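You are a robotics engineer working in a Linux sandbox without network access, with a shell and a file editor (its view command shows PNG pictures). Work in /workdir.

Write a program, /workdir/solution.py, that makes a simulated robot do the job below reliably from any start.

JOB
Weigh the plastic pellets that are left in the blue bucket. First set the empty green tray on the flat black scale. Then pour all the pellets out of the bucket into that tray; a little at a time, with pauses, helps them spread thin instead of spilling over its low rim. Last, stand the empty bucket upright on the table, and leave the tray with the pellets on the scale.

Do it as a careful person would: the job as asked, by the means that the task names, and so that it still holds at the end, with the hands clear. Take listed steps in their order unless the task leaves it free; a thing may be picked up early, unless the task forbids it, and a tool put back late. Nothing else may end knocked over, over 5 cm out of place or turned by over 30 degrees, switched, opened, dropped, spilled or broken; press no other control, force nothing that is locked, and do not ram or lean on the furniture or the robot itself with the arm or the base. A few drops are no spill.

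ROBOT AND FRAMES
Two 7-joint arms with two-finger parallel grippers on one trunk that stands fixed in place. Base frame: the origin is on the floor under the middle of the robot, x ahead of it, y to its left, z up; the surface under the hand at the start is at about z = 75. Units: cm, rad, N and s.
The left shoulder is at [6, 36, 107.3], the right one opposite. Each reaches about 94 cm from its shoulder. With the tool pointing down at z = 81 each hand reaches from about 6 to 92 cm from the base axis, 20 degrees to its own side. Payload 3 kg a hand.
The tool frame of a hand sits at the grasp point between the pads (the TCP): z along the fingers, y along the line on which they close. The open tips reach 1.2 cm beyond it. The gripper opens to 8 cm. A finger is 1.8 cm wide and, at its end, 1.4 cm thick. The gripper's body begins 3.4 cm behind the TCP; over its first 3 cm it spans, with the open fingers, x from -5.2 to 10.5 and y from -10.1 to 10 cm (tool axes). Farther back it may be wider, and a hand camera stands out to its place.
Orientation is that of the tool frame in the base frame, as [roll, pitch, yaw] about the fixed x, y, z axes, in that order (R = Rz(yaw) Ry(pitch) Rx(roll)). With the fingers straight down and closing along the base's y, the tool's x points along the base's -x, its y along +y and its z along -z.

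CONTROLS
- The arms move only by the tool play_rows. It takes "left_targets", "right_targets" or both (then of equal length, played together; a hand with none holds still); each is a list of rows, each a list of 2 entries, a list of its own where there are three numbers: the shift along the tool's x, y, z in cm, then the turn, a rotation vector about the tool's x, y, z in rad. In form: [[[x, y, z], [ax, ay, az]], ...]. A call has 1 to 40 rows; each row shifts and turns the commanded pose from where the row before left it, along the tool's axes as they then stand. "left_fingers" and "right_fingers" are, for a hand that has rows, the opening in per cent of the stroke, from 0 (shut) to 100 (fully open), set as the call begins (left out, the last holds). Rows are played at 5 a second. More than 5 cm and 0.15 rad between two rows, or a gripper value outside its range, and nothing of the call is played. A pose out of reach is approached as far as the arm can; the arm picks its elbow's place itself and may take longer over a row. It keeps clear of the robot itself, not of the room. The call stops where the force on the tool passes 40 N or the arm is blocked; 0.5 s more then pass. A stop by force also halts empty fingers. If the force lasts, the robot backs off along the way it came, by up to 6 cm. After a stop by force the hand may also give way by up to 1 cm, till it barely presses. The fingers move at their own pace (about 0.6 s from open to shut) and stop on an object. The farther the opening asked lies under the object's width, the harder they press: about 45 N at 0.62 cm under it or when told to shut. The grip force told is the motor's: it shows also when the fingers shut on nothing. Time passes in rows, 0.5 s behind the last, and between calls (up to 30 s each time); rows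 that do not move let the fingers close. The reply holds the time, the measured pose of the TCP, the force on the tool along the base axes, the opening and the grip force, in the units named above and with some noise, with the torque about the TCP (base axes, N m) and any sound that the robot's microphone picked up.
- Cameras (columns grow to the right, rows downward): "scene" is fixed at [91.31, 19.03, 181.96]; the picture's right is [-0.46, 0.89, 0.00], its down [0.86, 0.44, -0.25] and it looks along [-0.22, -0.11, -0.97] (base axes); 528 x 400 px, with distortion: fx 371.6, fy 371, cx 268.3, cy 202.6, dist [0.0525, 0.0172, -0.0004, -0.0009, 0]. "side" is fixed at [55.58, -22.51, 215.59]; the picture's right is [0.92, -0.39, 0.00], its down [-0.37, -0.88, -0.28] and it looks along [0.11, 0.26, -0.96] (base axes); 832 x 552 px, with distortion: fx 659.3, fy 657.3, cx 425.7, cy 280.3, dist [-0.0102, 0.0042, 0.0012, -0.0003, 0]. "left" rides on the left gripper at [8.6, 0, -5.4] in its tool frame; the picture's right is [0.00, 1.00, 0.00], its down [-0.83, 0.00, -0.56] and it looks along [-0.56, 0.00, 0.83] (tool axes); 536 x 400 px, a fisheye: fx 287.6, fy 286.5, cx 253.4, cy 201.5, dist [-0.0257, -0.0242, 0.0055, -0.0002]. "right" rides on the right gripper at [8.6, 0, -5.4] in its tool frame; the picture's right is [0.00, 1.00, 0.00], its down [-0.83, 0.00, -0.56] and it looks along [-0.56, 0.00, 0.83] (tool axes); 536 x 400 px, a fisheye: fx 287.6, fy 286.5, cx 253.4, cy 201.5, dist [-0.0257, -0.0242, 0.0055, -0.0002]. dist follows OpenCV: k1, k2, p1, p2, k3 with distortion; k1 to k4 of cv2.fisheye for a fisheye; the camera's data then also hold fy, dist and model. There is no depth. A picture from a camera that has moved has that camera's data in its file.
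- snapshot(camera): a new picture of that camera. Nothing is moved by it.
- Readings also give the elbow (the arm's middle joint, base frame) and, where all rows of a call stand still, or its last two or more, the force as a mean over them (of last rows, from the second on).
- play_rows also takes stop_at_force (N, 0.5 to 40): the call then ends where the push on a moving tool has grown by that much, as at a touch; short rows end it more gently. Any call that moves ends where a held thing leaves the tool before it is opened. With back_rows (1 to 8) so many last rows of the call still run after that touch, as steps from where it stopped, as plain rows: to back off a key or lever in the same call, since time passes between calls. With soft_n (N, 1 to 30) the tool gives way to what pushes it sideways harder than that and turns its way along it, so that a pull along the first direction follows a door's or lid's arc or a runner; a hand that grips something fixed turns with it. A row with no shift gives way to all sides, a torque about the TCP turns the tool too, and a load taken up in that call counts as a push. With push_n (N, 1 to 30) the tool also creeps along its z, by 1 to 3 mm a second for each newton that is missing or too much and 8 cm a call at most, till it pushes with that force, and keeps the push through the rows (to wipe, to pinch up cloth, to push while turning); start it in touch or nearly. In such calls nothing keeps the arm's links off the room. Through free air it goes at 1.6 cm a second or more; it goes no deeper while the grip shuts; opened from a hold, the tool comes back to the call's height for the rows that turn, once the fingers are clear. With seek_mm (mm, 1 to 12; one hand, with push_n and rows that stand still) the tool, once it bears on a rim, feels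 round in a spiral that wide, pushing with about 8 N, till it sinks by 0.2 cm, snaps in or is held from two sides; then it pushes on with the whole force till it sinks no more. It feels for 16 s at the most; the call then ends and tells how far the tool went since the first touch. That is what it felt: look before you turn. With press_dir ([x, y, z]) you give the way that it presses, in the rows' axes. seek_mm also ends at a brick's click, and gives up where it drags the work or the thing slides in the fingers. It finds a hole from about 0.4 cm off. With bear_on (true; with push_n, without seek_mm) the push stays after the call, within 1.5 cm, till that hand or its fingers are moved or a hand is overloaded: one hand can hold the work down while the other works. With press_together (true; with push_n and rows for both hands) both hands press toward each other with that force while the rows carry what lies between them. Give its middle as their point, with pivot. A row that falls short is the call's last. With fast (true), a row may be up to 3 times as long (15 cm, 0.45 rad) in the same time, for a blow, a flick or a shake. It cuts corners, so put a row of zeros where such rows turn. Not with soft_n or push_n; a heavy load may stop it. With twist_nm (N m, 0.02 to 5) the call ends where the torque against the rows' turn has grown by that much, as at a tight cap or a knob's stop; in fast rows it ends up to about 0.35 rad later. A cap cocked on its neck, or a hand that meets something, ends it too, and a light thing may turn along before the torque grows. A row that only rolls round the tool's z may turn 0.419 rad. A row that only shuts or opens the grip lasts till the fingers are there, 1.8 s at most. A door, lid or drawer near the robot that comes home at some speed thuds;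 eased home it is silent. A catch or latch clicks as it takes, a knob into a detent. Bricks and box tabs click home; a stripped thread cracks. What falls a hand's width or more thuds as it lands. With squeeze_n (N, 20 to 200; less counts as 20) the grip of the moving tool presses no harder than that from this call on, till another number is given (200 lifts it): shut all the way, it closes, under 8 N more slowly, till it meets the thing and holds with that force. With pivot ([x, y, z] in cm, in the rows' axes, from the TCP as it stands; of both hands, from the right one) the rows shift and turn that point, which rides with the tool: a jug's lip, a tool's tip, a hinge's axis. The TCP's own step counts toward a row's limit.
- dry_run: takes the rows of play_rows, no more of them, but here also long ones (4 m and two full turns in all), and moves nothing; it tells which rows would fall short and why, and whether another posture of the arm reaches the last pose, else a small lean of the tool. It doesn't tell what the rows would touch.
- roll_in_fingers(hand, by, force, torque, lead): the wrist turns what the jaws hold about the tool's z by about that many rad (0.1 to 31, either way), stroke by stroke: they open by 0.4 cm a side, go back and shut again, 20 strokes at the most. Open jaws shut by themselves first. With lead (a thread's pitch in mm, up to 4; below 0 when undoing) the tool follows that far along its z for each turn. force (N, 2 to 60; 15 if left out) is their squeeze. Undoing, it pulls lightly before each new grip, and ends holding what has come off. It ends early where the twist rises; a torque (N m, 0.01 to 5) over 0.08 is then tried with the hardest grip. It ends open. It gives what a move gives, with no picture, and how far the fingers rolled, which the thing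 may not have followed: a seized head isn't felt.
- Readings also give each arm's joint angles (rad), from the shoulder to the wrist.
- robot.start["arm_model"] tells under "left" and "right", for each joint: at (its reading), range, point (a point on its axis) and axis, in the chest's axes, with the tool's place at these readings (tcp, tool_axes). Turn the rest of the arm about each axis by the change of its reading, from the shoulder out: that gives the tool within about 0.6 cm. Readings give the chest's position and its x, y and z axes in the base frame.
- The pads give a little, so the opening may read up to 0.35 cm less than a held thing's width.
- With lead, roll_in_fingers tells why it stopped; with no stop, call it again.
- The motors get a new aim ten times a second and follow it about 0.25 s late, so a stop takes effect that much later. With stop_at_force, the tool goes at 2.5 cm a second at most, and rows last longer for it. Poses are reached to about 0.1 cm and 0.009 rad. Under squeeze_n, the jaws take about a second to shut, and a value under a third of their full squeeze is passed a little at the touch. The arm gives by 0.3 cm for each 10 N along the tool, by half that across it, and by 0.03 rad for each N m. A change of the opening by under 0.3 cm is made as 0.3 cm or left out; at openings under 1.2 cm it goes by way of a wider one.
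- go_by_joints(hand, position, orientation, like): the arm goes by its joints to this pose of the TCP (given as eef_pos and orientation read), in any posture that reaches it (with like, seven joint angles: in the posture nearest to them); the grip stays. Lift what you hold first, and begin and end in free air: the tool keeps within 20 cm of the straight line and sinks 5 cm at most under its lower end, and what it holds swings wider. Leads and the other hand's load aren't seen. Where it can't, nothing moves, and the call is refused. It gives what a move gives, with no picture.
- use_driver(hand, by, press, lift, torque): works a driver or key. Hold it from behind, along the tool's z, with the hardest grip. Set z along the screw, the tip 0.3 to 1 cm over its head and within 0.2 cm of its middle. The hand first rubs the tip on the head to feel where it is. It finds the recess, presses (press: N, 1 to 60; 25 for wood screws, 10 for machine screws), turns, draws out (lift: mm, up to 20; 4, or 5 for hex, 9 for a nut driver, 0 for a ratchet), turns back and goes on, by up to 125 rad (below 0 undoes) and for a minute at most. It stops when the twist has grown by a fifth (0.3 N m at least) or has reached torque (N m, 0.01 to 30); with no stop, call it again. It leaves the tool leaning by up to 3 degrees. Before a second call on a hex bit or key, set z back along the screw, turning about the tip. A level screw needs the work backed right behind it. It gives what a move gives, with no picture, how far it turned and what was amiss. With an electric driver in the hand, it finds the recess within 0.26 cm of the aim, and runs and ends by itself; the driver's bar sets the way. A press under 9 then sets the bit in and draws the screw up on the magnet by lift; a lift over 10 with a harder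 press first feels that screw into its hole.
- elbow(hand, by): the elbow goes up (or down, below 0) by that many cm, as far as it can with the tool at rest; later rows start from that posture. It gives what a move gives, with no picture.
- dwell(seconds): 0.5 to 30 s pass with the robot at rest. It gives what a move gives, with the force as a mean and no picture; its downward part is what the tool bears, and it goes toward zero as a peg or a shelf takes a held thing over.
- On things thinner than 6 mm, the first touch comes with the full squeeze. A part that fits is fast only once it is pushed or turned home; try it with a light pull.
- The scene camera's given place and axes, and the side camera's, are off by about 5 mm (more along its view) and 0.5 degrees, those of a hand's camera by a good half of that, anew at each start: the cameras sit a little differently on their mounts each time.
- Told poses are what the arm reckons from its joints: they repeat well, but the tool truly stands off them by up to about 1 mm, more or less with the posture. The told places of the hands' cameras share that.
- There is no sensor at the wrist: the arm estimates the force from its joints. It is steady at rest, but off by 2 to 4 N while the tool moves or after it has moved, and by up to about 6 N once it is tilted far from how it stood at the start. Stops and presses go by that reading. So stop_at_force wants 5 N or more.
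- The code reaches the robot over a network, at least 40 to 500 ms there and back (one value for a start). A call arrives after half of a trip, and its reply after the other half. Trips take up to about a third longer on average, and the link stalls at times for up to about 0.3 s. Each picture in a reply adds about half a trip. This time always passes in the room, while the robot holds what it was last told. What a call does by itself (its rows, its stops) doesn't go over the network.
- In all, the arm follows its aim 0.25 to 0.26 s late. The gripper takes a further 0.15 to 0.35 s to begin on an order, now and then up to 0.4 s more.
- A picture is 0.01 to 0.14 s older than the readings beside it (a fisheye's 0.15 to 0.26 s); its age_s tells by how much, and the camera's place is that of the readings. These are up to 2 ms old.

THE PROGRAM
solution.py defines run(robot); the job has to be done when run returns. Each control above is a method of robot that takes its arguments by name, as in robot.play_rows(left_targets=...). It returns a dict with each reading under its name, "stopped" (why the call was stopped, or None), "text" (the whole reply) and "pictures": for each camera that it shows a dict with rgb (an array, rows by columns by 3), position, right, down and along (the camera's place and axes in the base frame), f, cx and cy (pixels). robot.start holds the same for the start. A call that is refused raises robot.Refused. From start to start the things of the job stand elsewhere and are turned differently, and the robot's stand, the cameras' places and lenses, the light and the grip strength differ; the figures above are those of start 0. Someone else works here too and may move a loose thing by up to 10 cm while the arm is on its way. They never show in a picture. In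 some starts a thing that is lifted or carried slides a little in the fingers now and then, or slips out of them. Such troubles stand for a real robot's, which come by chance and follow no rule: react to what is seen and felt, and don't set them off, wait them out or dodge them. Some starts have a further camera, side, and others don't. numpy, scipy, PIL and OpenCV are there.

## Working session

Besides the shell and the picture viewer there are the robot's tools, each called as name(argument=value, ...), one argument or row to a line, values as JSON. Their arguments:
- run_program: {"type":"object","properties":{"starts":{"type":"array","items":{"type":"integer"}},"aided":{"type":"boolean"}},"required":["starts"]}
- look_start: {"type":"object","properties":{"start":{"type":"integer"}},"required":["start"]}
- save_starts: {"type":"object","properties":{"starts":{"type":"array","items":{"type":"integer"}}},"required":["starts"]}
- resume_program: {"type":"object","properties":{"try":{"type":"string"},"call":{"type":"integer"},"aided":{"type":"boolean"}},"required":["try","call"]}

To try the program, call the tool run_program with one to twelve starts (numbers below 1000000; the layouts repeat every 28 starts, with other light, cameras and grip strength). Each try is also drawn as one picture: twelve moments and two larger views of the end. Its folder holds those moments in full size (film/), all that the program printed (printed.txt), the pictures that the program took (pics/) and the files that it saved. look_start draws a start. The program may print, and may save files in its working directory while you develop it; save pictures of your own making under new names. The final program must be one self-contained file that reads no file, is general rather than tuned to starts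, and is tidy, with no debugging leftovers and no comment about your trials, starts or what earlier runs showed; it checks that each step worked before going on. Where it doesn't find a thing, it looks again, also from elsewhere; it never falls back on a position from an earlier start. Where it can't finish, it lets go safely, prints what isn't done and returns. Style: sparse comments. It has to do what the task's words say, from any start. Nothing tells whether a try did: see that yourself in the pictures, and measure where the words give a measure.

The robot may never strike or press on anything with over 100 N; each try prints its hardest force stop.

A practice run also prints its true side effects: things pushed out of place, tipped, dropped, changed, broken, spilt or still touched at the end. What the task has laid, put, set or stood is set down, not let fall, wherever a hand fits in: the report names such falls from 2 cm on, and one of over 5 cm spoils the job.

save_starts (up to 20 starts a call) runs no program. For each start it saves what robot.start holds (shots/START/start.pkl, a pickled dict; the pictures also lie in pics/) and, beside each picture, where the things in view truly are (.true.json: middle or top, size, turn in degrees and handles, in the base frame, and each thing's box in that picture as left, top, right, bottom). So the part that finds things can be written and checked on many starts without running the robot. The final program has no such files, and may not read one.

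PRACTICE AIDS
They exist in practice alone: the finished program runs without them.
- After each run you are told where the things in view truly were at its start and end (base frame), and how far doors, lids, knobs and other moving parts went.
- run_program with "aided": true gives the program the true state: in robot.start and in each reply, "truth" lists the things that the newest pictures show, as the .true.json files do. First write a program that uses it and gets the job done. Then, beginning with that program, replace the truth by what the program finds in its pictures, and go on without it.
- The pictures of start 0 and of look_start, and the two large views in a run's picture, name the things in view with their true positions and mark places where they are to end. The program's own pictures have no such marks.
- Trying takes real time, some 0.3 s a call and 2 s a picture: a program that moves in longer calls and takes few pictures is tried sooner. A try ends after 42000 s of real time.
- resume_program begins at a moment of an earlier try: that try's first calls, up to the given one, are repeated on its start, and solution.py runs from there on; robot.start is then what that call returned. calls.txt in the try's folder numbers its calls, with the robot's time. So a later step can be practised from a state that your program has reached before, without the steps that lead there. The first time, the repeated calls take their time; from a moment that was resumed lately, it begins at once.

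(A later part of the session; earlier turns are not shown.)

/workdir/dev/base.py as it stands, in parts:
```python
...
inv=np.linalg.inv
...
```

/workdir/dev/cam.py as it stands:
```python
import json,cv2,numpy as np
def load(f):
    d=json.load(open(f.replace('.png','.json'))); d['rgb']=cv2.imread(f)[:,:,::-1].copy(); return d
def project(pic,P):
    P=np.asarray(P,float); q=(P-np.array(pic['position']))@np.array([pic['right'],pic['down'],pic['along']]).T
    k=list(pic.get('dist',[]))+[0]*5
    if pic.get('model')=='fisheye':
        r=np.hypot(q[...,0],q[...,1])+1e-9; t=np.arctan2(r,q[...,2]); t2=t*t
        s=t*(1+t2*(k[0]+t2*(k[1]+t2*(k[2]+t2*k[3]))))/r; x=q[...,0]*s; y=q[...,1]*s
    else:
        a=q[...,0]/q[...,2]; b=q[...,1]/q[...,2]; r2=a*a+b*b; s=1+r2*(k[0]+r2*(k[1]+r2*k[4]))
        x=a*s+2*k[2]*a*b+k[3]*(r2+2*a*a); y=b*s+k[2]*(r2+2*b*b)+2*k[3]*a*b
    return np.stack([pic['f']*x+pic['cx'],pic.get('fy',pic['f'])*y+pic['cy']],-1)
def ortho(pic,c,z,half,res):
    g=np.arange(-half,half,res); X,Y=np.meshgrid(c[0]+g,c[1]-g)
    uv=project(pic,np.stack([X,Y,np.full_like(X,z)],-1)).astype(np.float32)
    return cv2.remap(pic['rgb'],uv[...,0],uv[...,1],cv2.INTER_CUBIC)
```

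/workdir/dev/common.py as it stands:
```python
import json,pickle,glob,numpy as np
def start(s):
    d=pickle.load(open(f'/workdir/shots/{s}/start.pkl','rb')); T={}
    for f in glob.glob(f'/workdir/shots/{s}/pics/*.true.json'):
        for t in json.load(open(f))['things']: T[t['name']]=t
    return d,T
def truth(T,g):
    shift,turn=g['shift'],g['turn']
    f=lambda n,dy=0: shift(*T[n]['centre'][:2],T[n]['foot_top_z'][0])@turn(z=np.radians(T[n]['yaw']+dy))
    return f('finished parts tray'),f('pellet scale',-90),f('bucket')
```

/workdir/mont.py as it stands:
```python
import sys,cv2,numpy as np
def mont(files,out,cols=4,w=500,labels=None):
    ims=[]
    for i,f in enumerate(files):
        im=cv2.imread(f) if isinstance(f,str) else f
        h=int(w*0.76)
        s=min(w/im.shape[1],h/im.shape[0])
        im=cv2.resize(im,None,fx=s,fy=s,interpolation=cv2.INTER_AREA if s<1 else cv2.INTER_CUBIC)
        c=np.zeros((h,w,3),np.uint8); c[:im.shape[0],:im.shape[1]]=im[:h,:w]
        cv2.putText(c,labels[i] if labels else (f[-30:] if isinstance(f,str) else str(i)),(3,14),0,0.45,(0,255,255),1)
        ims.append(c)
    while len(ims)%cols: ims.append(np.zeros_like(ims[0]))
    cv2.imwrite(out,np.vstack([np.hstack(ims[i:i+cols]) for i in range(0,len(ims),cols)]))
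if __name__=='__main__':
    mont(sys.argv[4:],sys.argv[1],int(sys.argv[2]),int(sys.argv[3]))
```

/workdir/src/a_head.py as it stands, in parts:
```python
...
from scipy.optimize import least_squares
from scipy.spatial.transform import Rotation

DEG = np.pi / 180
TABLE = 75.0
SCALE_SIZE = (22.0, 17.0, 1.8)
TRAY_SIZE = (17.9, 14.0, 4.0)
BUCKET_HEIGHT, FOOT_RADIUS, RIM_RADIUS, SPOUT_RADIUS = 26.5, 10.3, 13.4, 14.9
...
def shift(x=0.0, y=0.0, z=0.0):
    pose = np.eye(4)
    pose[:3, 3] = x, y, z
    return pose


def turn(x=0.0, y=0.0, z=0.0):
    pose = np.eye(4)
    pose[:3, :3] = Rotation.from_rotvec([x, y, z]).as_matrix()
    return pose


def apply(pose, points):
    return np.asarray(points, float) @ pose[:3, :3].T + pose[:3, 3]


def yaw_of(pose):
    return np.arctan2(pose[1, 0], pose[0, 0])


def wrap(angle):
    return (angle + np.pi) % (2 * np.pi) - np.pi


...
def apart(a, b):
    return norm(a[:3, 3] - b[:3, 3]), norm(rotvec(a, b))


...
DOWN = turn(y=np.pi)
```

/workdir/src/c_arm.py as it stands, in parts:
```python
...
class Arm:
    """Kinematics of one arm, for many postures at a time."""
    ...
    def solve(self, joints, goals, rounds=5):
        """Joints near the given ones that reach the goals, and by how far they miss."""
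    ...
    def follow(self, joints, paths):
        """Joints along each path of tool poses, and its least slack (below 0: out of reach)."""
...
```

```bash
cd /workdir; cat > dev/k2.py <<'E'
import sys; sys.path.insert(0,'dev')
from common import *
exec(open('src/a_head.py').read()+open('src/c_arm.py').read())
np.set_printoptions(precision=2,suppress=True,linewidth=200)
GR=shift(0,-14,23.7)@turn(x=7*DEG)@DOWN; LIP=np.array([0,14.8,26.3])
d,T=start(0); A=Arm(d,'left')
at=lambda th,lip,yaw=0: shift(*lip)@turn(z=yaw)@turn(x=-th*DEG)@shift(*-LIP)
q0=np.array([[0.22, 0.53, 0.04, 1.27, -0.14, 1.37, 0.28]])
B=shift(68,30,75); q0,_=A.solve(q0,(shift(z=8)@B@GR)[None],20)
for gy in (-10,0,12):
  for gx in (45,60,75,82,87,92):
    P=[];K=[]
    for yd in np.arange(-30,76,7.5)*DEG:
      for dy in (0,-15,-30):
       for pull in (0,8,16):
        lip=np.array([gx,gy,76.8])+apply(turn(z=yd),[0,-3.5,6.5]); l0=apply(B,LIP); path=[]
        v=np.array([6,36,0])-lip; v[2]=0; v/=norm(v)
        for th in range(0,91,10):
            u=th/90; a=np.radians(th); p=l0*(1-u)+lip*u+pull*np.sin(np.pi*u)*v; p[2]=84+26.3*np.cos(a)-4.8*np.sin(a)*(1-u); path.append(at(th,p,yd*u)@GR)
        path+=[at(th,lip,yd+dy*DEG*max(0,th-112)/30)@GR for th in range(92,143,10)]
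        P.append(path);K.append((round(yd/DEG),dy,pull))
    tr,sl=A.follow(q0[0],P); i=np.argmax(sl)
    print(gx,gy,K[i],round(sl[i],2),'minq4',tr[i,:,3].min().round(2),tr[i,:,3].argmin(),tr[i,-1],sorted({K[i][0] for i in range(len(K)) if sl[i]>0.1}))
E
python3 dev/k2.py
```

```text
45 -10 (-22, 0, 0) 0.88 minq4 1.59 0 [ 0.    0.73  0.2   2.01  1.68  2.24 -1.01] [-30, -22, -15, -7, 0, 7, 15, 22]
60 -10 (0, 0, 8) 0.91 minq4 1.59 0 [-0.16  0.77  0.35  1.98  1.89  2.03 -1.12] [-30, -22, -15, -7, 0, 7, 15, 22, 30]
75 -10 (22, 0, 16) 0.59 minq4 1.14 9 [-0.37  0.93  0.67  1.86  2.01  1.69 -1.36] [-7, 0, 7, 15, 22, 30, 38, 45]
82 -10 (30, 0, 16) -0.03 minq4 0.47 9 [-0.58  1.32  1.09  1.68  1.74  1.28 -1.51] []
87 -10 (38, -30, 16) -0.57 minq4 0.1 12 [-0.04  1.73  1.23  0.37  1.13  1.45 -0.51] []
92 -10 (52, -30, 16) -1.08 minq4 0.1 12 [ 0.17  1.73  0.88  0.1   1.61  1.28 -0.66] []
45 0 (-22, 0, 0) 0.69 minq4 1.59 0 [-0.01  0.7   0.    2.05  1.59  2.43 -1.  ] [-30, -22, -15, -7, 0, 7, 15, 22, 30]
60 0 (0, 0, 0) 0.92 minq4 1.5 2 [-0.32  0.74  0.31  2.02  1.76  2.13 -1.07] [-30, -22, -15, -7, 0, 7, 15, 22, 30, 38]
75 0 (15, 0, 16) 0.86 minq4 1.42 9 [-0.3   0.86  0.36  1.79  1.98  1.94 -1.08] [-7, 0, 7, 15, 22, 30, 38, 45]
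82 0 (30, 0, 8) 0.51 minq4 1.06 9 [-0.74  1.21  1.01  1.78  1.72  1.4  -1.4 ] [0, 7, 15, 22, 30, 38, 45, 52]
87 0 (45, 0, 16) -0.07 minq4 0.45 9 [-0.78  1.43  1.2   1.79  1.77  1.19 -1.75] []
92 0 (38, -15, 8) -0.62 minq4 0.1 12 [ 0.07  1.73  0.11  0.1   2.34  1.48 -0.54] []
45 12 (-15, 0, 0) 0.52 minq4 1.59 0 [-0.08  0.68 -0.22  2.13  1.46  2.6  -1.1 ] [-30, -22, -15, -7, 0, 7, 15, 22]
60 12 (0, 0, 0) 0.81 minq4 1.55 2 [-0.37  0.74  0.11  1.98  1.69  2.32 -0.97] [-30, -22, -15, -7, 0, 7, 15, 22, 30, 38, 45, 52]
75 12 (15, 0, 16) 0.89 minq4 1.59 0 [-0.33  0.84  0.16  1.78  1.97  2.12 -0.95] [-7, 0, 7, 15, 22, 30, 38, 45, 52]
82 12 (30, 0, 16) 0.78 minq4 1.33 9 [-0.48  0.85  0.4   1.83  2.04  1.89 -1.16] [0, 7, 15, 22, 30, 38, 45, 52]
87 12 (38, 0, 8) 0.49 minq4 1.04 9 [-0.85  1.18  0.96  1.75  1.74  1.44 -1.36] [15, 22, 30, 38, 45, 52, 60]
92 12 (45, 0, 8) -0.11 minq4 0.56 9 [-0.96  1.66  1.37  1.66  1.4   0.98 -1.49] []
```

```bash
cd /workdir; cat > src/b_see.py <<'E'

# ---------------------------------------------------------------- seeing

class View:
    """A picture with its camera model and colour masks."""

    def __init__(self, picture):
        self.eye = np.array(picture["position"], float)
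        self.axes = np.array([picture["right"], picture["down"], picture["along"]], float)
        self.lens = np.array([[picture["f"], 0, picture["cx"]],
                              [0, picture.get("fy", picture["f"]), picture["cy"]], [0, 0, 1]], float)
        self.fisheye = picture.get("model") == "fisheye"
        self.dist = np.array(picture.get("dist", np.zeros(5)), float)
        self.rgb = cv2.GaussianBlur(np.asarray(picture["rgb"], np.float32), (0, 0), 0.7)

    def pixels(self, points):
        """Where the points show, and whether they lie within the picture."""
        local = (np.reshape(points, (-1, 3)) - self.eye) @ self.axes.T
        ahead = local[:, 2] > (0.5 if self.fisheye else 0.6) * norm(local, axis=1)
        local[~ahead] = 0, 0, 1
        x, y = (local[:, :2] / local[:, 2:]).T
        r2, k = x * x + y * y + 1e-12, self.dist
        if self.fisheye:
            angle = np.arctan(np.sqrt(r2))
            gain = angle * np.polyval([*k[3::-1], 1], angle ** 2) / np.sqrt(r2)
            x, y = x * gain, y * gain
        else:
            gain = np.polyval([k[4], k[1], k[0], 1], r2) + 2 * (k[2] * y + k[3] * x)
            x, y = x * gain + k[3] * r2, y * gain + k[2] * r2
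        spots = np.c_[x, y] * np.diag(self.lens)[:2] + self.lens[:2, 2]
        size = np.array(self.rgb.shape[1::-1]) - 1
        return np.clip(spots, 0, size), ahead & np.all((spots >= 0) & (spots <= size), 1)

    def sample(self, image, points):
        spots, inside = self.pixels(points)
        columns, rows = np.rint(spots).astype(int).T
        return image[rows, columns], inside

    def rays(self, spots):
        undistort = cv2.fisheye.undistortPoints if self.fisheye else cv2.undistortPoints
        flat = undistort(np.array(spots, float).reshape(-1, 1, 2), self.lens, self.dist).reshape(-1, 2)
        rays = np.c_[flat, np.ones(len(flat))] @ self.axes
        return rays / norm(rays, axis=1, keepdims=True)
E
cat > dev/c1.py <<'E'
import sys; sys.path.insert(0,'dev')
from common import *
exec(open('src/a_head.py').read()+open('src/b_see.py').read())
np.set_printoptions(precision=2,suppress=True,linewidth=200)
rng=np.random.default_rng(0); S={k:[] for k in('wood','tray','scale','bucket')}
for s in range(40):
    d,T=start(s); tray,scale,B=truth(T,globals())
    for c,p in d['pictures'].items():
        v=View(p); U=rng.uniform(-1,1,(400,3))
        P={'wood':U*[25,40,0]+[80,0,75],'tray':apply(tray,U*[7,6,0]+[0,0,4]),'scale':apply(scale,U*[6,7,0]+[0,0,1.8]),'bucket':apply(B,U*[9,9,0]+[0,0,26])}
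        w=None
        for k in P:
            x,ok=v.sample(v.rgb,P[k]); x=x[ok]
            if k=='wood': x=x[(x[:,0]>1.25*x[:,2])&(x[:,0]>x[:,1])]
            if k=='tray': x=x[x[:,1]>1.2*x[:,0]]
            if k=='bucket': x=x[x[:,2]>1.4*x[:,0]]
            if k=='scale': x=x[x[:,0]<0.7*w[0]]
            if len(x)<(10 if k=='wood' else 150): continue
            m=np.median(x,0)
            if k=='wood': w=m
            S[k].append([*m,m[0]/m[1],m[2]/m[1],m[1]/w[1]])
for k in S: print(k,len(S[k])); print(np.percentile(S[k],[0,5,50,95,100],axis=0))
for c in ('scene','side','left'):
    print(c,{start(s)[0]['pictures'][c]['rgb'].shape for s in range(40)},np.percentile([start(s)[0]['pictures'][c]['f'] for s in range(40)],[0,50,100]))
for s in range(0,40,6):
    d,_=start(s); T=shift(*d['left_eef_pos']); T[:3,:3]=Rotation.from_euler('xyz',d['left_orientation']).as_matrix(); p=d['pictures']['left']
    print(apply(inv(T),p['position']),T[:3,:3].T@p['along'],p['f'],p['cx'],p['cy'])
E
python3 dev/c1.py
```

```text
wood 160
[[108.2   93.45  68.52   1.07   0.66   1.  ]
 [148.59 122.45  85.84   1.14   0.67   1.  ]
 [173.14 144.1  104.31   1.2    0.72   1.  ]
 [209.24 171.81 126.69   1.26   0.76   1.  ]
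 [227.69 188.23 138.6    1.28   0.81   1.  ]]
tray 156
[[ 19.78  51.28  34.53   0.36   0.56   0.5 ]
 [ 31.15  75.86  47.81   0.4    0.61   0.55]
 [ 45.78  97.56  65.17   0.47   0.67   0.68]
 [ 60.79 121.55  81.12   0.52   0.71   0.75]
 [ 73.29 132.41 102.86   0.6    0.78   0.8 ]]
scale 159
[[ 20.08  21.9   25.3    0.63   0.96   0.2 ]
 [ 31.89  32.96  35.71   0.88   1.     0.25]
 [ 40.61  41.68  45.42   0.98   1.08   0.29]
 [ 57.56  60.88  68.66   1.04   1.21   0.42]
 [ 84.25  83.71 119.04   1.07   1.97   0.54]]
bucket 118
[[ 10.92  24.24  50.41   0.45   1.55   0.18]
 [ 17.06  30.22  59.36   0.51   1.75   0.22]
 [ 24.03  40.06  76.51   0.6    1.97   0.27]
 [ 36.23  52.99 100.41   0.73   2.13   0.34]
 [ 42.08  58.84 114.51   0.8    2.27   0.39]]
scene {(400, 528, 3)} [273.5 372.1 533.4]
side {(552, 832, 3)} [468.5 688.9 736. ]
left {(400, 536, 3)} [287.6 287.6 287.6]
[ 8.79  0.11 -5.41] [-0.56  0.    0.83] 287.6 253.4 201.5
[ 8.76  0.07 -5.39] [-0.56 -0.    0.83] 287.6 253.4 201.5
[ 8.75  0.13 -5.43] [-0.56  0.    0.83] 287.6 253.4 201.5
[ 8.74  0.13 -5.42] [-0.56  0.    0.83] 287.6 253.4 201.5
[ 8.79  0.13 -5.42] [-0.56 -0.    0.83] 287.6 253.4 201.5
[ 8.75  0.09 -5.4 ] [-0.56  0.    0.83] 287.6 253.4 201.5
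[ 8.77  0.07 -5.39] [-0.56  0.    0.83] 287.6 253.4 201.5
```

```bash
cd /workdir; python3 - <<'E'
s=open('src/b_see.py').read()
s=s.replace("""(0, 0), 0.7)
""","""(0, 0), 0.7)
        red, green, blue = self.rgb.transpose(2, 0, 1) + 6
        self.wood = (red > 1.28 * blue) & (red > 1.05 * green)
        self.light = np.median(green[self.wood]) if self.wood.sum() > 500 else 140.0
        self.masks = {"green": (green > 1.22 * red) & (green > 1.12 * blue),
                      "blue": (blue > 1.3 * green) & (blue > 1.22 * red)}
        self.masks["black"] = ((red < 1.17 * blue) & (green < 0.8 * self.light)
                               & (blue < 1.42 * green) & ~self.masks["green"])
""",1)
s+='''
    def patch(self, colour, points):
        """The filled areas of a colour that cover a fair share of the points."""
        mask = cv2.morphologyEx(self.masks[colour].astype(np.uint8), cv2.MORPH_OPEN, np.ones((3, 3), np.uint8))
        count, labels = cv2.connectedComponents(mask)
        hit, inside = self.sample(labels, points)
        votes = np.bincount(hit[inside], minlength=count)
        votes[0] = 0
        mask = (votes > 0.03 * inside.sum())[labels].astype(np.uint8)
        outlines, _ = cv2.findContours(mask, cv2.RETR_EXTERNAL, cv2.CHAIN_APPROX_NONE)
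        return cv2.drawContours(mask, outlines, -1, 1, -1)

    def border(self, mask, most=220):
        """Rays through the border of a mask, each moved onto the strongest change of colour."""
        outlines, _ = cv2.findContours(mask, cv2.RETR_EXTERNAL, cv2.CHAIN_APPROX_NONE)
        if not outlines:
            return np.zeros((0, 3))
        spots = np.vstack(outlines)[:, 0].astype(float)
        along = np.vstack([np.roll(line, -3, 0) - np.roll(line, 3, 0) for line in outlines])[:, 0]
        keep = np.all((spots > 4) & (spots < np.array(mask.shape[::-1]) - 5), 1) & along.any(1)
        if self.fisheye:
            keep &= norm(spots - self.lens[:2, 2], axis=1) < 0.95 * self.lens[0, 0]
        keep = np.flatnonzero(keep)[::1 + keep.sum() // most]
        if len(keep) < 20:
            return np.zeros((0, 3))
        outward = along[keep, ::-1] * [-1, 1] / norm(along[keep], axis=1, keepdims=True)
        steps = np.arange(-2, 4.1, 0.5)
        probe = (spots[keep, None] + steps[:, None] * outward[:, None]).astype(np.float32)
        change = norm(np.diff(cv2.remap(self.rgb, probe, None, cv2.INTER_LINEAR), axis=1), axis=2) ** 3 + 1e-6
        offset = change @ (steps[:-1] + 0.25) / change.sum(1)
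        return self.rays(spots[keep] + offset[:, None] * outward)


class Hull:
    """A convex piece of a thing."""

    def __init__(self, corners):
        hull = ConvexHull(corners)
        self.corners, self.planes = corners, hull.equations
        self.edges = np.array([(face, other, *np.delete(hull.simplices[face], k))
                               for face, others in enumerate(hull.neighbors)
                               for k, other in enumerate(others) if face < other])

    def outside(self, eye, rays):
        """The angle by which each ray passes the piece; below 0 where it hits."""
        front = self.planes @ [*eye, 1] > 0
        ends = self.corners[self.edges[front[self.edges[:, 0]] != front[self.edges[:, 1]], 2:]] - eye
        if not len(ends):
            return -np.ones(len(rays))
        normals = np.cross(ends[:, 0], ends[:, 1])
        normals *= (np.sign(normals @ (eye - self.corners.mean(0))) / (norm(normals, axis=1) + 1e-12))[:, None]
        return (rays @ normals.T).max(1)


class Shape:
    """A thing as convex pieces, in a frame at the middle of its foot."""

    def __init__(self, name, colour, yaws, *pieces):
        self.name, self.colour, self.yaws = name, colour, yaws
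        self.hulls = [Hull(np.vstack(piece)) for piece in pieces]
        self.corners = np.vstack([hull.corners for hull in self.hulls])
        self.height = self.corners[:, 2].max()
        middle = np.array([0, 0, self.height / 2])
        self.core = np.vstack([middle + share * (self.hulls[0].corners - middle) for share in (0.3, 0.55, 0.7, 0.85)])

    def outside(self, pose, eye, rays):
        eye, rays = (eye - pose[:3, 3]) @ pose[:3, :3], rays @ pose[:3, :3]
        return np.min([hull.outside(eye, rays) for hull in self.hulls], 0)


def ring(radius, z, count=48, x=0.0, y=0.0):
    angles = np.arange(count) * 2 * np.pi / count
    return np.c_[x + radius * np.cos(angles), y + radius * np.sin(angles), np.full(count, z)]


def slab(length, width, height, radius, foot=0.0):
    return [ring(radius, z, 12, x * (length / 2 - radius), y * (width / 2 - radius))
            for x, y, z in itertools.product((-1, 1), (-1, 1), (foot, height))]


# The scale's display lies toward its +x, the bucket's spout toward its +y and its bail opposite.
SCALE = Shape("scale", "black", np.arange(4) * np.pi / 4, slab(*SCALE_SIZE, 1.8, 0.3))
TRAY = Shape("tray", "green", np.arange(4) * np.pi / 4, slab(*TRAY_SIZE, 2.1))
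BUCKET = Shape("bucket", "blue", np.arange(12) * np.pi / 6,
               [ring(FOOT_RADIUS, 0.1), ring(12.8, 25.0)],
               [ring(radius, z, y=y) for z in (25.0, BUCKET_HEIGHT - 0.1)
                for radius, y in ((RIM_RADIUS, 0), (4.0, SPOUT_RADIUS - 4.0))])


def search(shape, views):
    """The place on the table that the views agree on best for a thing, or None."""
    xs, ys = np.arange(15, 118.0), np.arange(-75, 76.0)
    grid = np.stack(np.meshgrid(xs, ys, [0.0], indexing="ij"), -1).reshape(-1, 3)
    radius = np.hypot(*np.mgrid[-20:21, -20:21])

    def mean(image, z, inner, outer):
        values, inside = view.sample(image, grid + [0, 0, TABLE + z])
        kernel = ((radius >= inner) & (radius <= outer)).astype(np.float32)
        return cv2.filter2D((values * inside).astype(np.float32).reshape(len(xs), -1), -1, kernel / kernel.sum())

    score = 0
    for view in views:
        mask = view.masks[shape.colour]
        for z in (0, shape.height):
            level = shape.corners[np.abs(shape.corners[:, 2] - z) < 0.5, :2]
            inner, outer = np.abs(level).max(0).min(), norm(level, axis=1).max()
            score = score + (mean(mask - 1.0 * view.wood, z, 0, inner) - mean(mask, z, outer + 1, outer + 5)) / 2
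    score = score[10:-15, 10:-10]
    row, column = np.unravel_index(score.argmax(), score.shape)
    return shift(xs[row + 10], ys[column + 10], TABLE) if score.max() > 0.25 else None


def fit(shape, pose, borders, slack, pivot=(0, 0, 0), widths=(6, 1.2)):
    """Moves a pose within about its slack (three shifts, three turns) till its outline meets the borders.

    Each view may turn a little, as its camera's mount is not known exactly.
    """
    free, slack = np.flatnonzero(slack), np.array(slack)

    def placed(values):
        change = np.zeros(6)
        change[free] = values[:len(free)] * slack[free]
        return pose @ shift(*(change[:3] + pivot)) @ turn(*change[3:]) @ shift(*-np.array(pivot))

    def misses(values):
        guess = placed(values)
        for (view, rays), error in zip(borders, values[len(free):].reshape(-1, 2)):
            error = error @ view.axes[:2] * (0.004 if view.fisheye else 0.008)
            yield shape.outside(guess, view.eye, rays + error) * view.lens[0, 0]

    def residuals(values, width):
        return np.concatenate([values] + [0.7 * np.sign(miss) * np.sqrt(np.log1p((miss / width) ** 2))
                                          for miss in misses(values)])

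    values = np.zeros(len(free) + 2 * len(borders))
    for width in widths:
        result = least_squares(residuals, values, args=(width,), max_nfev=20, ftol=1e-3, x_scale="jac")
        values = result.x
    return placed(values), result.cost, [np.abs(miss) < 2.5 for miss in misses(values)]


def borders_of(shape, pose, views):
    borders = [(view, view.border(view.patch(shape.colour, apply(pose, shape.core)))) for view in views]
    return [(view, rays) for view, rays in borders if len(rays)]


def coverage(shape, pose, borders, met):
    """The best share of the way round a thing on which one view's border meets its outline."""
    best = 0.0
    for (view, rays), good in zip(borders, met):
        bare, inside = view.sample(view.wood, apply(pose, shape.core))
        if bare[inside].mean() < 0.1:
            across = np.linalg.svd([apply(pose, [0, 0, shape.height / 2]) - view.eye])[2][1:]
            angles = np.arctan2(*(across @ rays[good].T))
            best = max(best, np.mean(np.histogram(angles, 24, (-np.pi, np.pi))[0] > 1))
    return best


def locate(shape, views, guess, any_yaw=True):
    """The pose of a standing thing near a guess, and how well its outline was seen (0 to 1)."""
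    borders = borders_of(shape, guess, views)
    if not borders:
        return guess, 0.0
    slack = (10, 10, 0, 0, 0, 1)
    if any_yaw:
        guess = fit(shape, guess, borders, slack, widths=(8,))[0]
        guess = min((fit(shape, guess @ turn(z=yaw), borders, slack, widths=(3,)) for yaw in shape.yaws),
                    key=lambda result: result[1])[0]
    pose, _, met = fit(shape, guess, borders, slack, widths=(1.2,) if any_yaw else (6, 1.2))
    return pose, coverage(shape, pose, borders, met)

'''
open('src/b_see.py','w').write(s)
s=open('src/a_head.py').read()
s=s.replace("from scipy.spatial.transform","from scipy.spatial import ConvexHull\nfrom scipy.spatial.transform")
open('src/a_head.py','w').write(s)
E
cat > dev/c2.py <<'E'
import sys,time; sys.path.insert(0,'dev')
from common import *
exec(open('src/a_head.py').read()+open('src/b_see.py').read())
np.set_printoptions(precision=1,suppress=True,linewidth=200)
for s in range(int(sys.argv[1]),int(sys.argv[2])):
    d,T=start(s); tr=truth(T,globals()); t0=time.time()
    views=[View(p) for c,p in d['pictures'].items() if c!='side']
    out=[]
    for sh,P in zip((TRAY,SCALE,BUCKET),tr):
        g=search(sh,views)
        if g is None: out.append('NONE'); continue
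        p,cov=locate(sh,views,g); dy=wrap(yaw_of(p)-yaw_of(P))
        if sh is not BUCKET: dy=wrap(2*dy)/2
        out.append(f'{apart(g,P)[0]:4.1f} {apart(p,P)[0]:4.1f} {dy/DEG:4.0f} {cov:.2f}')
    print(s,' | '.join(out),round(time.time()-t0,1))
E
export OMP_NUM_THREADS=1; python3 dev/c2.py 0 20 > /tmp/o1 & python3 dev/c2.py 20 40 >/tmp/o2; wait; cat /tmp/o1 /tmp/o2
```

```text
0  0.0  0.2    0 1.00 |  0.5  0.1    0 1.00 |  1.0  0.5    1 0.79 0.7
1  1.0  0.4    0 1.00 |  0.0  1.0    0 0.96 |  0.7  0.7    4 0.71 0.8
2  2.2  0.1    0 1.00 |  0.7  0.7    0 1.00 |  0.0  0.5   10 0.79 0.7
3  1.0  0.1    0 1.00 |  1.0  0.7   -0 0.96 |  0.3  0.4 -125 0.92 1.0
4  2.0  0.3   -0 1.00 |  1.0  0.4    0 1.00 |  2.2  1.1    1 0.88 0.9
5  1.4  0.3    0 1.00 |  2.3  0.4    1 1.00 |  1.0  1.0   -4 1.00 0.9
6  1.4  0.3    0 1.00 |  1.8  0.2   -0 1.00 |  0.0  0.3  146 0.92 0.7
7  1.0  0.7   -0 1.00 |  0.7  0.7   -0 0.96 |  0.6  0.7    0 0.75 0.8
8  0.0  0.6    0 1.00 |  0.7  0.1   -0 0.96 |  0.0  0.5  162 0.67 0.9
9  1.0  0.5    0 1.00 |  1.1  0.7    0 1.00 |  0.9  0.5    2 0.67 0.8
10  1.4  0.1   -0 1.00 |  2.2  0.5   -0 1.00 |  1.4  0.9   -2 1.00 0.8
11  1.4  0.5    0 1.00 |  1.9  0.9   -0 1.00 |  0.8  0.5   88 0.88 0.7
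12  1.0  0.2   -0 1.00 |  1.4  0.5    1 1.00 |  0.0  1.2   -0 1.00 0.9
13  1.0  0.4    0 1.00 |  2.2  0.8   -0 1.00 |  1.5  0.7   -1 0.88 0.8
14  1.0  0.5    0 1.00 |  0.4  0.6   -0 0.92 |  1.0  0.9   85 0.71 0.8
15  1.4  0.2   -0 1.00 |  1.1  0.4    1 1.00 |  2.0  1.0    2 0.67 0.8
16  1.4  0.4    0 1.00 |  0.1  0.8    1 1.00 |  2.8  0.8   -0 0.96 0.9
17  0.0  0.6    0 1.00 |  0.3  0.7   -0 0.96 |  1.9  0.8    1 0.83 0.8
18  1.0  0.6   -0 1.00 |  0.1  0.9   -0 1.00 |  1.0  0.3   -3 0.79 0.8
19  1.0  0.7    0 1.00 |  1.4  1.1   -0 1.00 |  1.0  0.3   61 0.71 0.7
20  0.0  0.3   -1 1.00 |  0.5  1.0   -1 1.00 |  1.0  0.1    4 0.79 0.8
21  1.0  0.5   -1 1.00 |  0.9  0.6    0 1.00 |  1.2  0.9  159 0.71 0.8
22  1.0  0.9    0 1.00 |  1.4  1.0   -0 0.92 |  1.1  0.4  103 0.62 0.8
23  0.0  0.8    0 1.00 |  2.1  0.5    1 0.79 |  1.7  0.9    1 0.75 0.9
24  2.0  0.3   -0 1.00 |  2.8  0.6   -0 1.00 |  2.0  1.1    2 0.71 0.8
25  1.0  0.5    0 1.00 |  0.0  1.0   -0 0.96 |  1.8  0.5  125 0.79 0.7
26  1.0  0.6   -0 1.00 |  2.2  0.7    0 1.00 |  2.2  0.5    3 0.71 0.9
27  1.4  0.4   -0 1.00 |  1.2  0.2   -0 1.00 |  1.4  0.6   89 0.83 0.8
28  0.0  0.3    0 1.00 |  1.2  0.8   -0 1.00 |  0.0  0.8    4 0.88 0.7
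29  1.0  0.3   -0 1.00 |  1.0  0.6   -0 0.92 |  1.3  1.0    2 0.83 0.8
30  0.0  0.4    0 1.00 |  0.7  0.5    0 1.00 |  1.0  0.2    8 0.75 0.7
31  1.0  0.6    0 1.00 |  1.0  0.9    0 1.00 |  0.3  0.8   -2 0.75 0.7
32  1.0  0.5    0 1.00 |  1.7  0.2    0 1.00 |  0.0  0.2    7 0.67 0.8
33  1.0  0.3   -0 1.00 |  1.4  0.4    0 0.96 |  1.0  0.6  166 0.71 0.9
34  1.0  0.3   -0 1.00 |  1.8  0.3   -1 1.00 |  1.0  0.8    3 0.75 0.7
35  2.0  0.7   -1 1.00 |  0.6  0.8   -1 1.00 |  1.3  1.1   -3 0.62 0.7
36  1.0  0.6    0 1.00 |  0.9  0.4    0 1.00 |  0.0  0.6   61 0.71 0.7
37  1.0  0.2    0 1.00 |  1.1  0.5    0 1.00 |  0.9  0.6    7 0.71 0.9
38  0.0  0.4    0 1.00 |  1.2  0.5   -0 1.00 |  0.0  0.6  121 0.79 0.7
39  1.0  0.6   -0 1.00 |  1.5  0.8   -0 1.00 |  0.7  0.8   95 0.71 0.6
```

```bash
cd /workdir; cat > dev/c3.py <<'E'
import sys,time; sys.path.insert(0,'dev'); sys.path.insert(0,'.')
from common import *
from cam import load
from mont import mont
exec(open('src/a_head.py').read()+open('src/b_see.py').read())
np.set_printoptions(precision=2,suppress=True,linewidth=200)
D={0:[],1:[],2:[]}
for s in range(40):
    d,T=start(s); tr=truth(T,globals())
    views=[View(p) for c,p in d['pictures'].items() if c!='scene']
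    for i,(sh,P) in enumerate(zip((TRAY,SCALE,BUCKET),tr)):
        D[i]+=[(P,v.eye,v.axes,v.lens[0,0],r[::2]) for v,r in borders_of(sh,P,views)]
mk=[lambda p:Shape('','',0,slab(*p)),lambda p:Shape('','',0,slab(*p)),
    lambda p:Shape('','',0,[ring(p[0],p[1]),ring(p[2],25.)],[ring(r,z,y=y) for z in p[3:5] for r,y in((p[5],0),(p[6],p[7]-p[6]))])]
p0=[[17.9,14,4,2.1,0.01],[22,17,1.8,1.8,0.3],[10.3,0.1,12.8,25,26.4,13.4,4,14.9]]
for i in range(3):
    p=np.array(p0[i])
    for it in range(3):
        sh=mk[i](p); E=[]
        for P,eye,ax,f,r in D[i]:
            g=lambda e: np.r_[sh.outside(P,eye+0.25*e[2:],r+0.005*e[:2]@ax[:2])*f,e*0.5]
            e=least_squares(g,np.zeros(5),loss='cauchy',f_scale=1.5,max_nfev=15).x; E.append(e)
        def res(p):
            sh=mk[i](p); return np.concatenate([sh.outside(P,eye+0.25*e[2:],r+0.005*e[:2]@ax[:2])*f for (P,eye,ax,f,r),e in zip(D[i],E)])
        R=least_squares(res,p,loss='cauchy',f_scale=0.8,max_nfev=10,diff_step=1e-3); p=R.x
    print(i,p,np.median(np.abs(R.fun)),np.mean(E,0))
E
OMP_NUM_THREADS=1 python3 dev/c3.py
```

```text
0 [17.85 13.87  4.04  1.88 -0.05] 0.2135753612528778 [ 0.66  0.24 -0.35  0.15  5.07]
1 [22.17 17.09  1.63  1.78  0.62] 0.23248547404111827 [ 0.51  0.35 -1.17 -0.4   3.85]
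2 [10.15 -0.05 12.88 25.5  26.34 13.46  6.51 14.38] 0.5615180485525673 [-0.62  0.94 -0.49  2.39 -0.99]
```

```bash
cd /workdir; sed -i 's/0.25\*e\[2:\]/0.0*e[2:]/g' dev/c3.py; OMP_NUM_THREADS=1 python3 dev/c3.py &
cat > dev/draw.py <<'E'
import cv2,numpy as np
def draw(view,items,k=2,g=None):
    im=cv2.resize(np.clip(view.rgb,0,255).astype(np.uint8)[:,:,::-1],None,fx=k,fy=k,interpolation=cv2.INTER_CUBIC)
    im=(255*(im/255.)**0.75).astype(np.uint8)
    h,w=im.shape[:2]; uv=(np.mgrid[:h,:w][::-1].reshape(2,-1).T+0.5)/k-0.5
    rays=view.rays(uv)
    for sh,P in items:
        m=(np.concatenate([sh.outside(P,view.eye,r) for r in np.array_split(rays,20)])<0).reshape(h,w).astype(np.uint8)
        cv2.drawContours(im,cv2.findContours(m,cv2.RETR_LIST,cv2.CHAIN_APPROX_NONE)[0],-1,(0,255,255),1)
        if g:
            for v,r in g['borders_of'](sh,P,[view]):
                for p in view.pixels(view.eye+r)[0]: cv2.circle(im,tuple(int(round(x)) for x in (p+0.5)*k-0.5),1,(0,0,255),-1)
    return im
E
cat > dev/c4.py <<'E'
import sys,time; sys.path.insert(0,'dev'); sys.path.insert(0,'.')
from common import *
from cam import load
from mont import mont
from draw import draw
exec(open('src/a_head.py').read()+open('src/b_see.py').read())
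np.set_printoptions(precision=2,suppress=True,linewidth=200)
o=[]
f5=sorted(glob.glob('runs/005_start0/pics/*left.png'))
for f,P in [(f5[1],shift(75,35,75)),('runs/004_start5/pics/004_left.png',shift(65,30,75)),('runs/004_start5/pics/007_left.png',shift(65,30,75)),('runs/004_start5/pics/009_left.png',shift(65,30,75))]:
    v=View(load(f)); p,c=locate(BUCKET,[v],P,False); print(p[:3,3],yaw_of(p)/DEG,c)
    o.append(draw(v,[(BUCKET,p)],g=globals()))
mont(o,'v/a.png',2,800)
E
python3 dev/c4.py; wait
```

```text
[73.37 34.9  75.  ] 3.2081384429639628 0.4166666666666667
[64.13 30.53 75.  ] -2.7142319358135523 0.625
[64.74 29.37 75.  ] -0.5615587016418112 0.5416666666666666
[65.75 29.4  75.  ] -9.257335263284721 0.2916666666666667
0 [17.46 13.55  4.1   1.76 -0.2 ] 0.29567702981090427 [0.25 0.37 0.   0.   0.  ]
1 [21.98 16.97  1.29  1.87  0.93] 0.3353014595365657 [0.23 0.02 0.   0.   0.  ]
2 [10.19 -0.06 13.07 25.02 26.13 13.95  7.14 14.9 ] 0.7954952214487857 [ 0.24 -0.06  0.    0.    0.  ]
```

View /workdir/v/a.png

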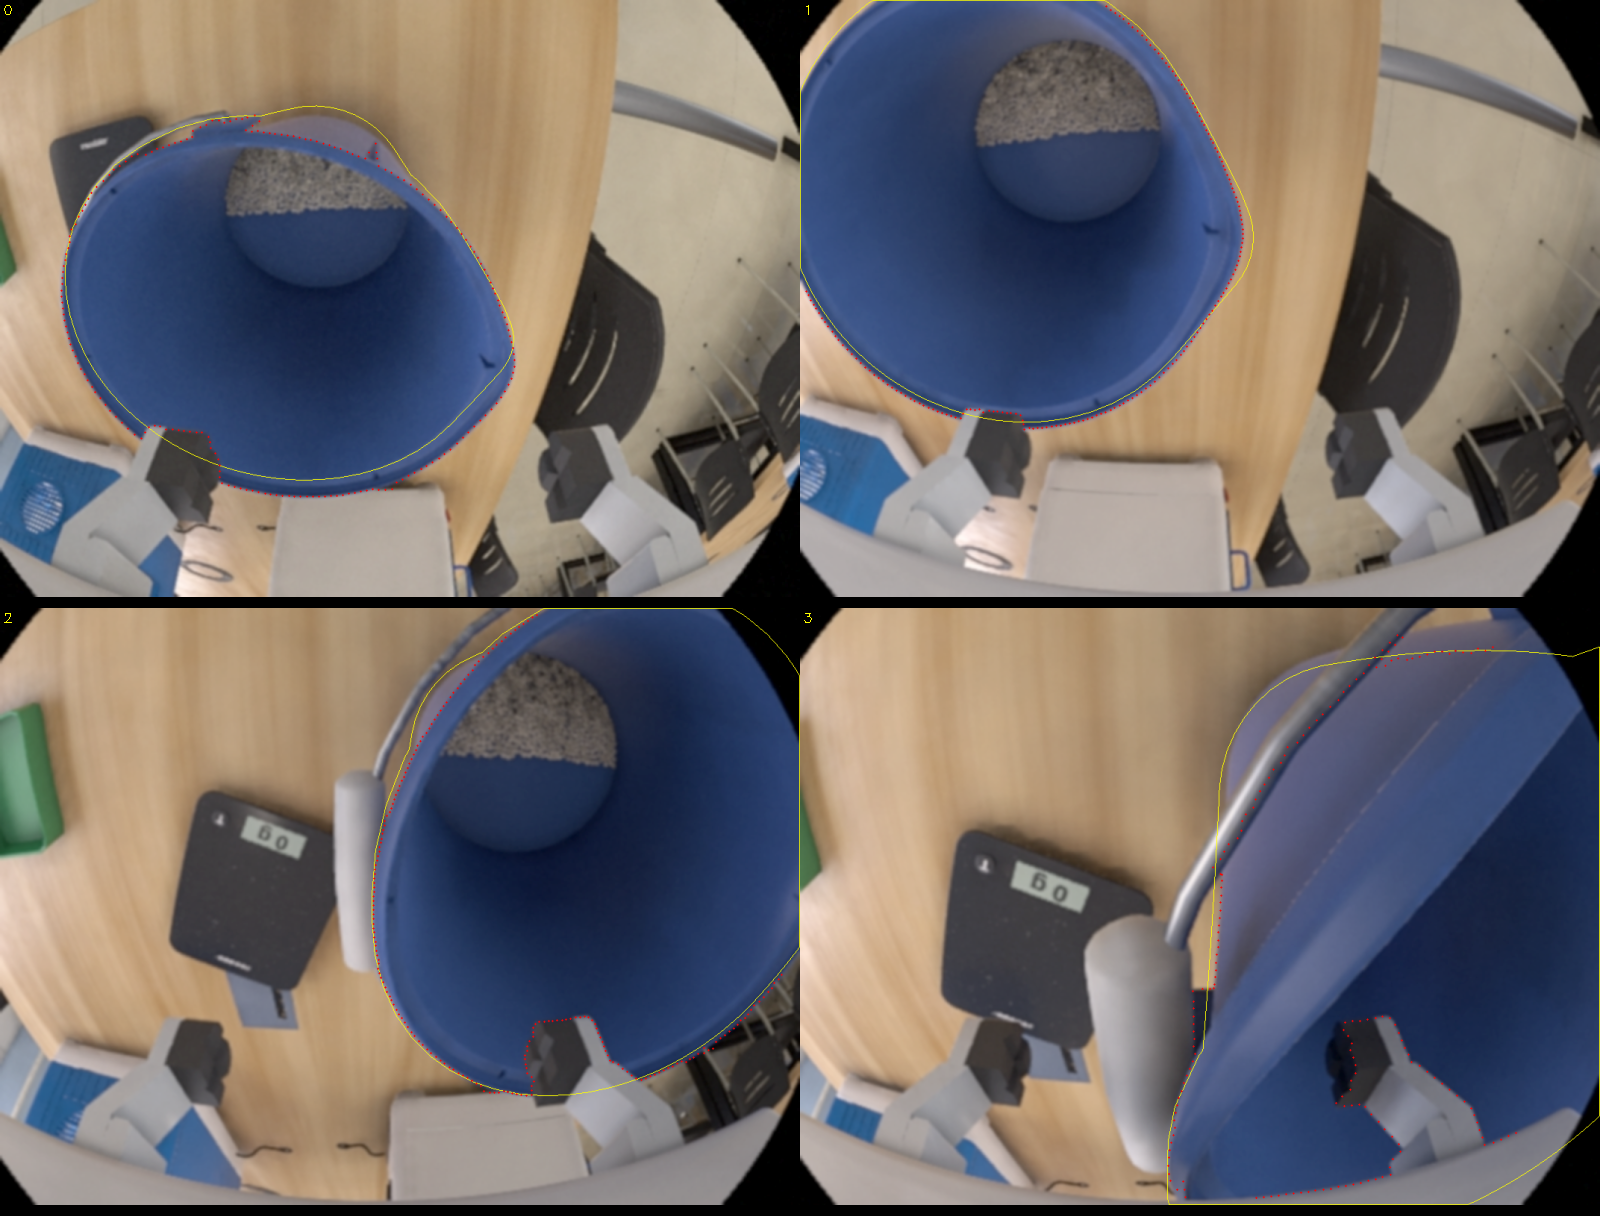

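```bash
cd /workdir; cat > dev/c3.py <<'E'
import sys,time; sys.path.insert(0,'dev'); sys.path.insert(0,'.')
from common import *
from cam import load
exec(open('src/a_head.py').read()+open('src/b_see.py').read())
np.set_printoptions(precision=2,suppress=True,linewidth=200)
D=[]
for s in range(40):
    d,T=start(s); tr=truth(T,globals())
    for c,p in d['pictures'].items():
        if c=='scene': continue
        vs=[View(p)]
        if s==5 and c=='left': vs+=[View(load(f'runs/004_start5/pics/00{k}_left.png')) for k in (2,4,7)]
        if s==0 and c=='left': vs+=[View(load(f)) for f in (sorted(glob.glob('runs/005_start0/pics/*left.png'))[1],'runs/003_start0/pics/002_left.png')]
        D.append((c,[(i,P,v.eye,v.axes,v.lens[0,0],r) for i,(sh,P) in enumerate(zip((TRAY,SCALE,BUCKET),tr)) for v,r in borders_of(sh,P,vs)]))
KN=np.array([0,7.5,15,30,45,67.5,90,112.5,135,157.5,180])
def mk(p):
    a=np.arange(48)*7.5; off=np.abs((a-90+180)%360-180); r=np.interp(off,KN,p[15:])
    return [Shape('','',0,slab(*p[:5])),Shape('','',0,slab(*p[5:10])),Shape('','',0,[ring(p[10],p[11]),ring(p[12],24.5)],[ring(r,z) for z in p[13:15]])]
p0=np.array([17.9,14,4,1.9,0.0, 22,17,1.8,1.8,0.3, 10.2,0.1,12.9,24.8,26.3, 14.9,14.8,14.5,14,13.9,13.9,13.9,13.9,13.8,13.7,13.6]); p=p0.copy()
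E=np.zeros((len(D),6))
def res(S,c,obs,e):
    k=1 if c!='side' else 1.8
    return np.concatenate([S[i].outside(P,eye+k*(e[3:]*[.2,.2,.3])@ax,r+np.cross(k*0.004*e[:3]@ax,r))*f for i,P,eye,ax,f,r in obs])
for it in range(12):
    S=mk(p); Sd=[mk(p+0.02*np.eye(len(p))[j]) for j in range(len(p))]
    H=np.eye(len(p))*4; g=(p-p0)*4; keep=[]; allr=[]
    for (c,obs),e in zip(D,E):
        r=res(S,c,obs,e); w=0.5/np.sqrt(1+(r/(2 if it<4 else 0.8))**2)*(np.abs(r)<10); allr.append(r)
        Jp=np.array([(res(s,c,obs,e)-r)/0.02 for s in Sd]).T*w[:,None]; Je=np.array([(res(S,c,obs,e+0.01*u)-r)/0.01 for u in np.eye(6)]).T*w[:,None]; r=r*w
        A=inv(Je.T@Je+np.eye(6)); Bm=Jp.T@Je; ge=Je.T@r+e
        H+=Jp.T@Jp-Bm@A@Bm.T; g+=Jp.T@r-Bm@A@ge; keep.append((A,Bm,ge))
    dp=-np.linalg.solve(H,g); p+=dp
    for e,(A,Bm,ge) in zip(E,keep): e-=A@(ge+Bm.T@dp)
print(p[:5],p[5:10],p[10:15],p[15:],np.median(np.abs(np.concatenate(allr))))
for c in('left','right','side'):
    m=[d[0]==c for d in D]; print(c,E[m].mean(0),E[m].std(0))
E
time python3 dev/c3.py
```

```text
[17.56 13.63  3.93  1.82 -0.26] [21.88 16.88  1.6   1.88  1.26] [10.24 -0.06 13.09 25.4  26.16] [14.98 14.75 14.16 14.   13.97 13.93 14.02 13.97 13.97 13.94 13.96] 0.2723103822170335
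left [-0.32  0.01 -0.17 -0.08  0.46  0.68] [0.67 0.75 0.69 0.83 0.84 0.97]
right [-0.01  0.19 -0.27  0.17  0.01 -0.13] [0.54 0.59 0.77 0.67 0.64 0.99]
side [-0.12  0.09 -0.14  0.01 -0.03 -0.09] [0.43 0.47 0.41 0.37 0.35 0.6 ]
real	0m15.765s
user	0m15.892s
sys	0m0.204s
```

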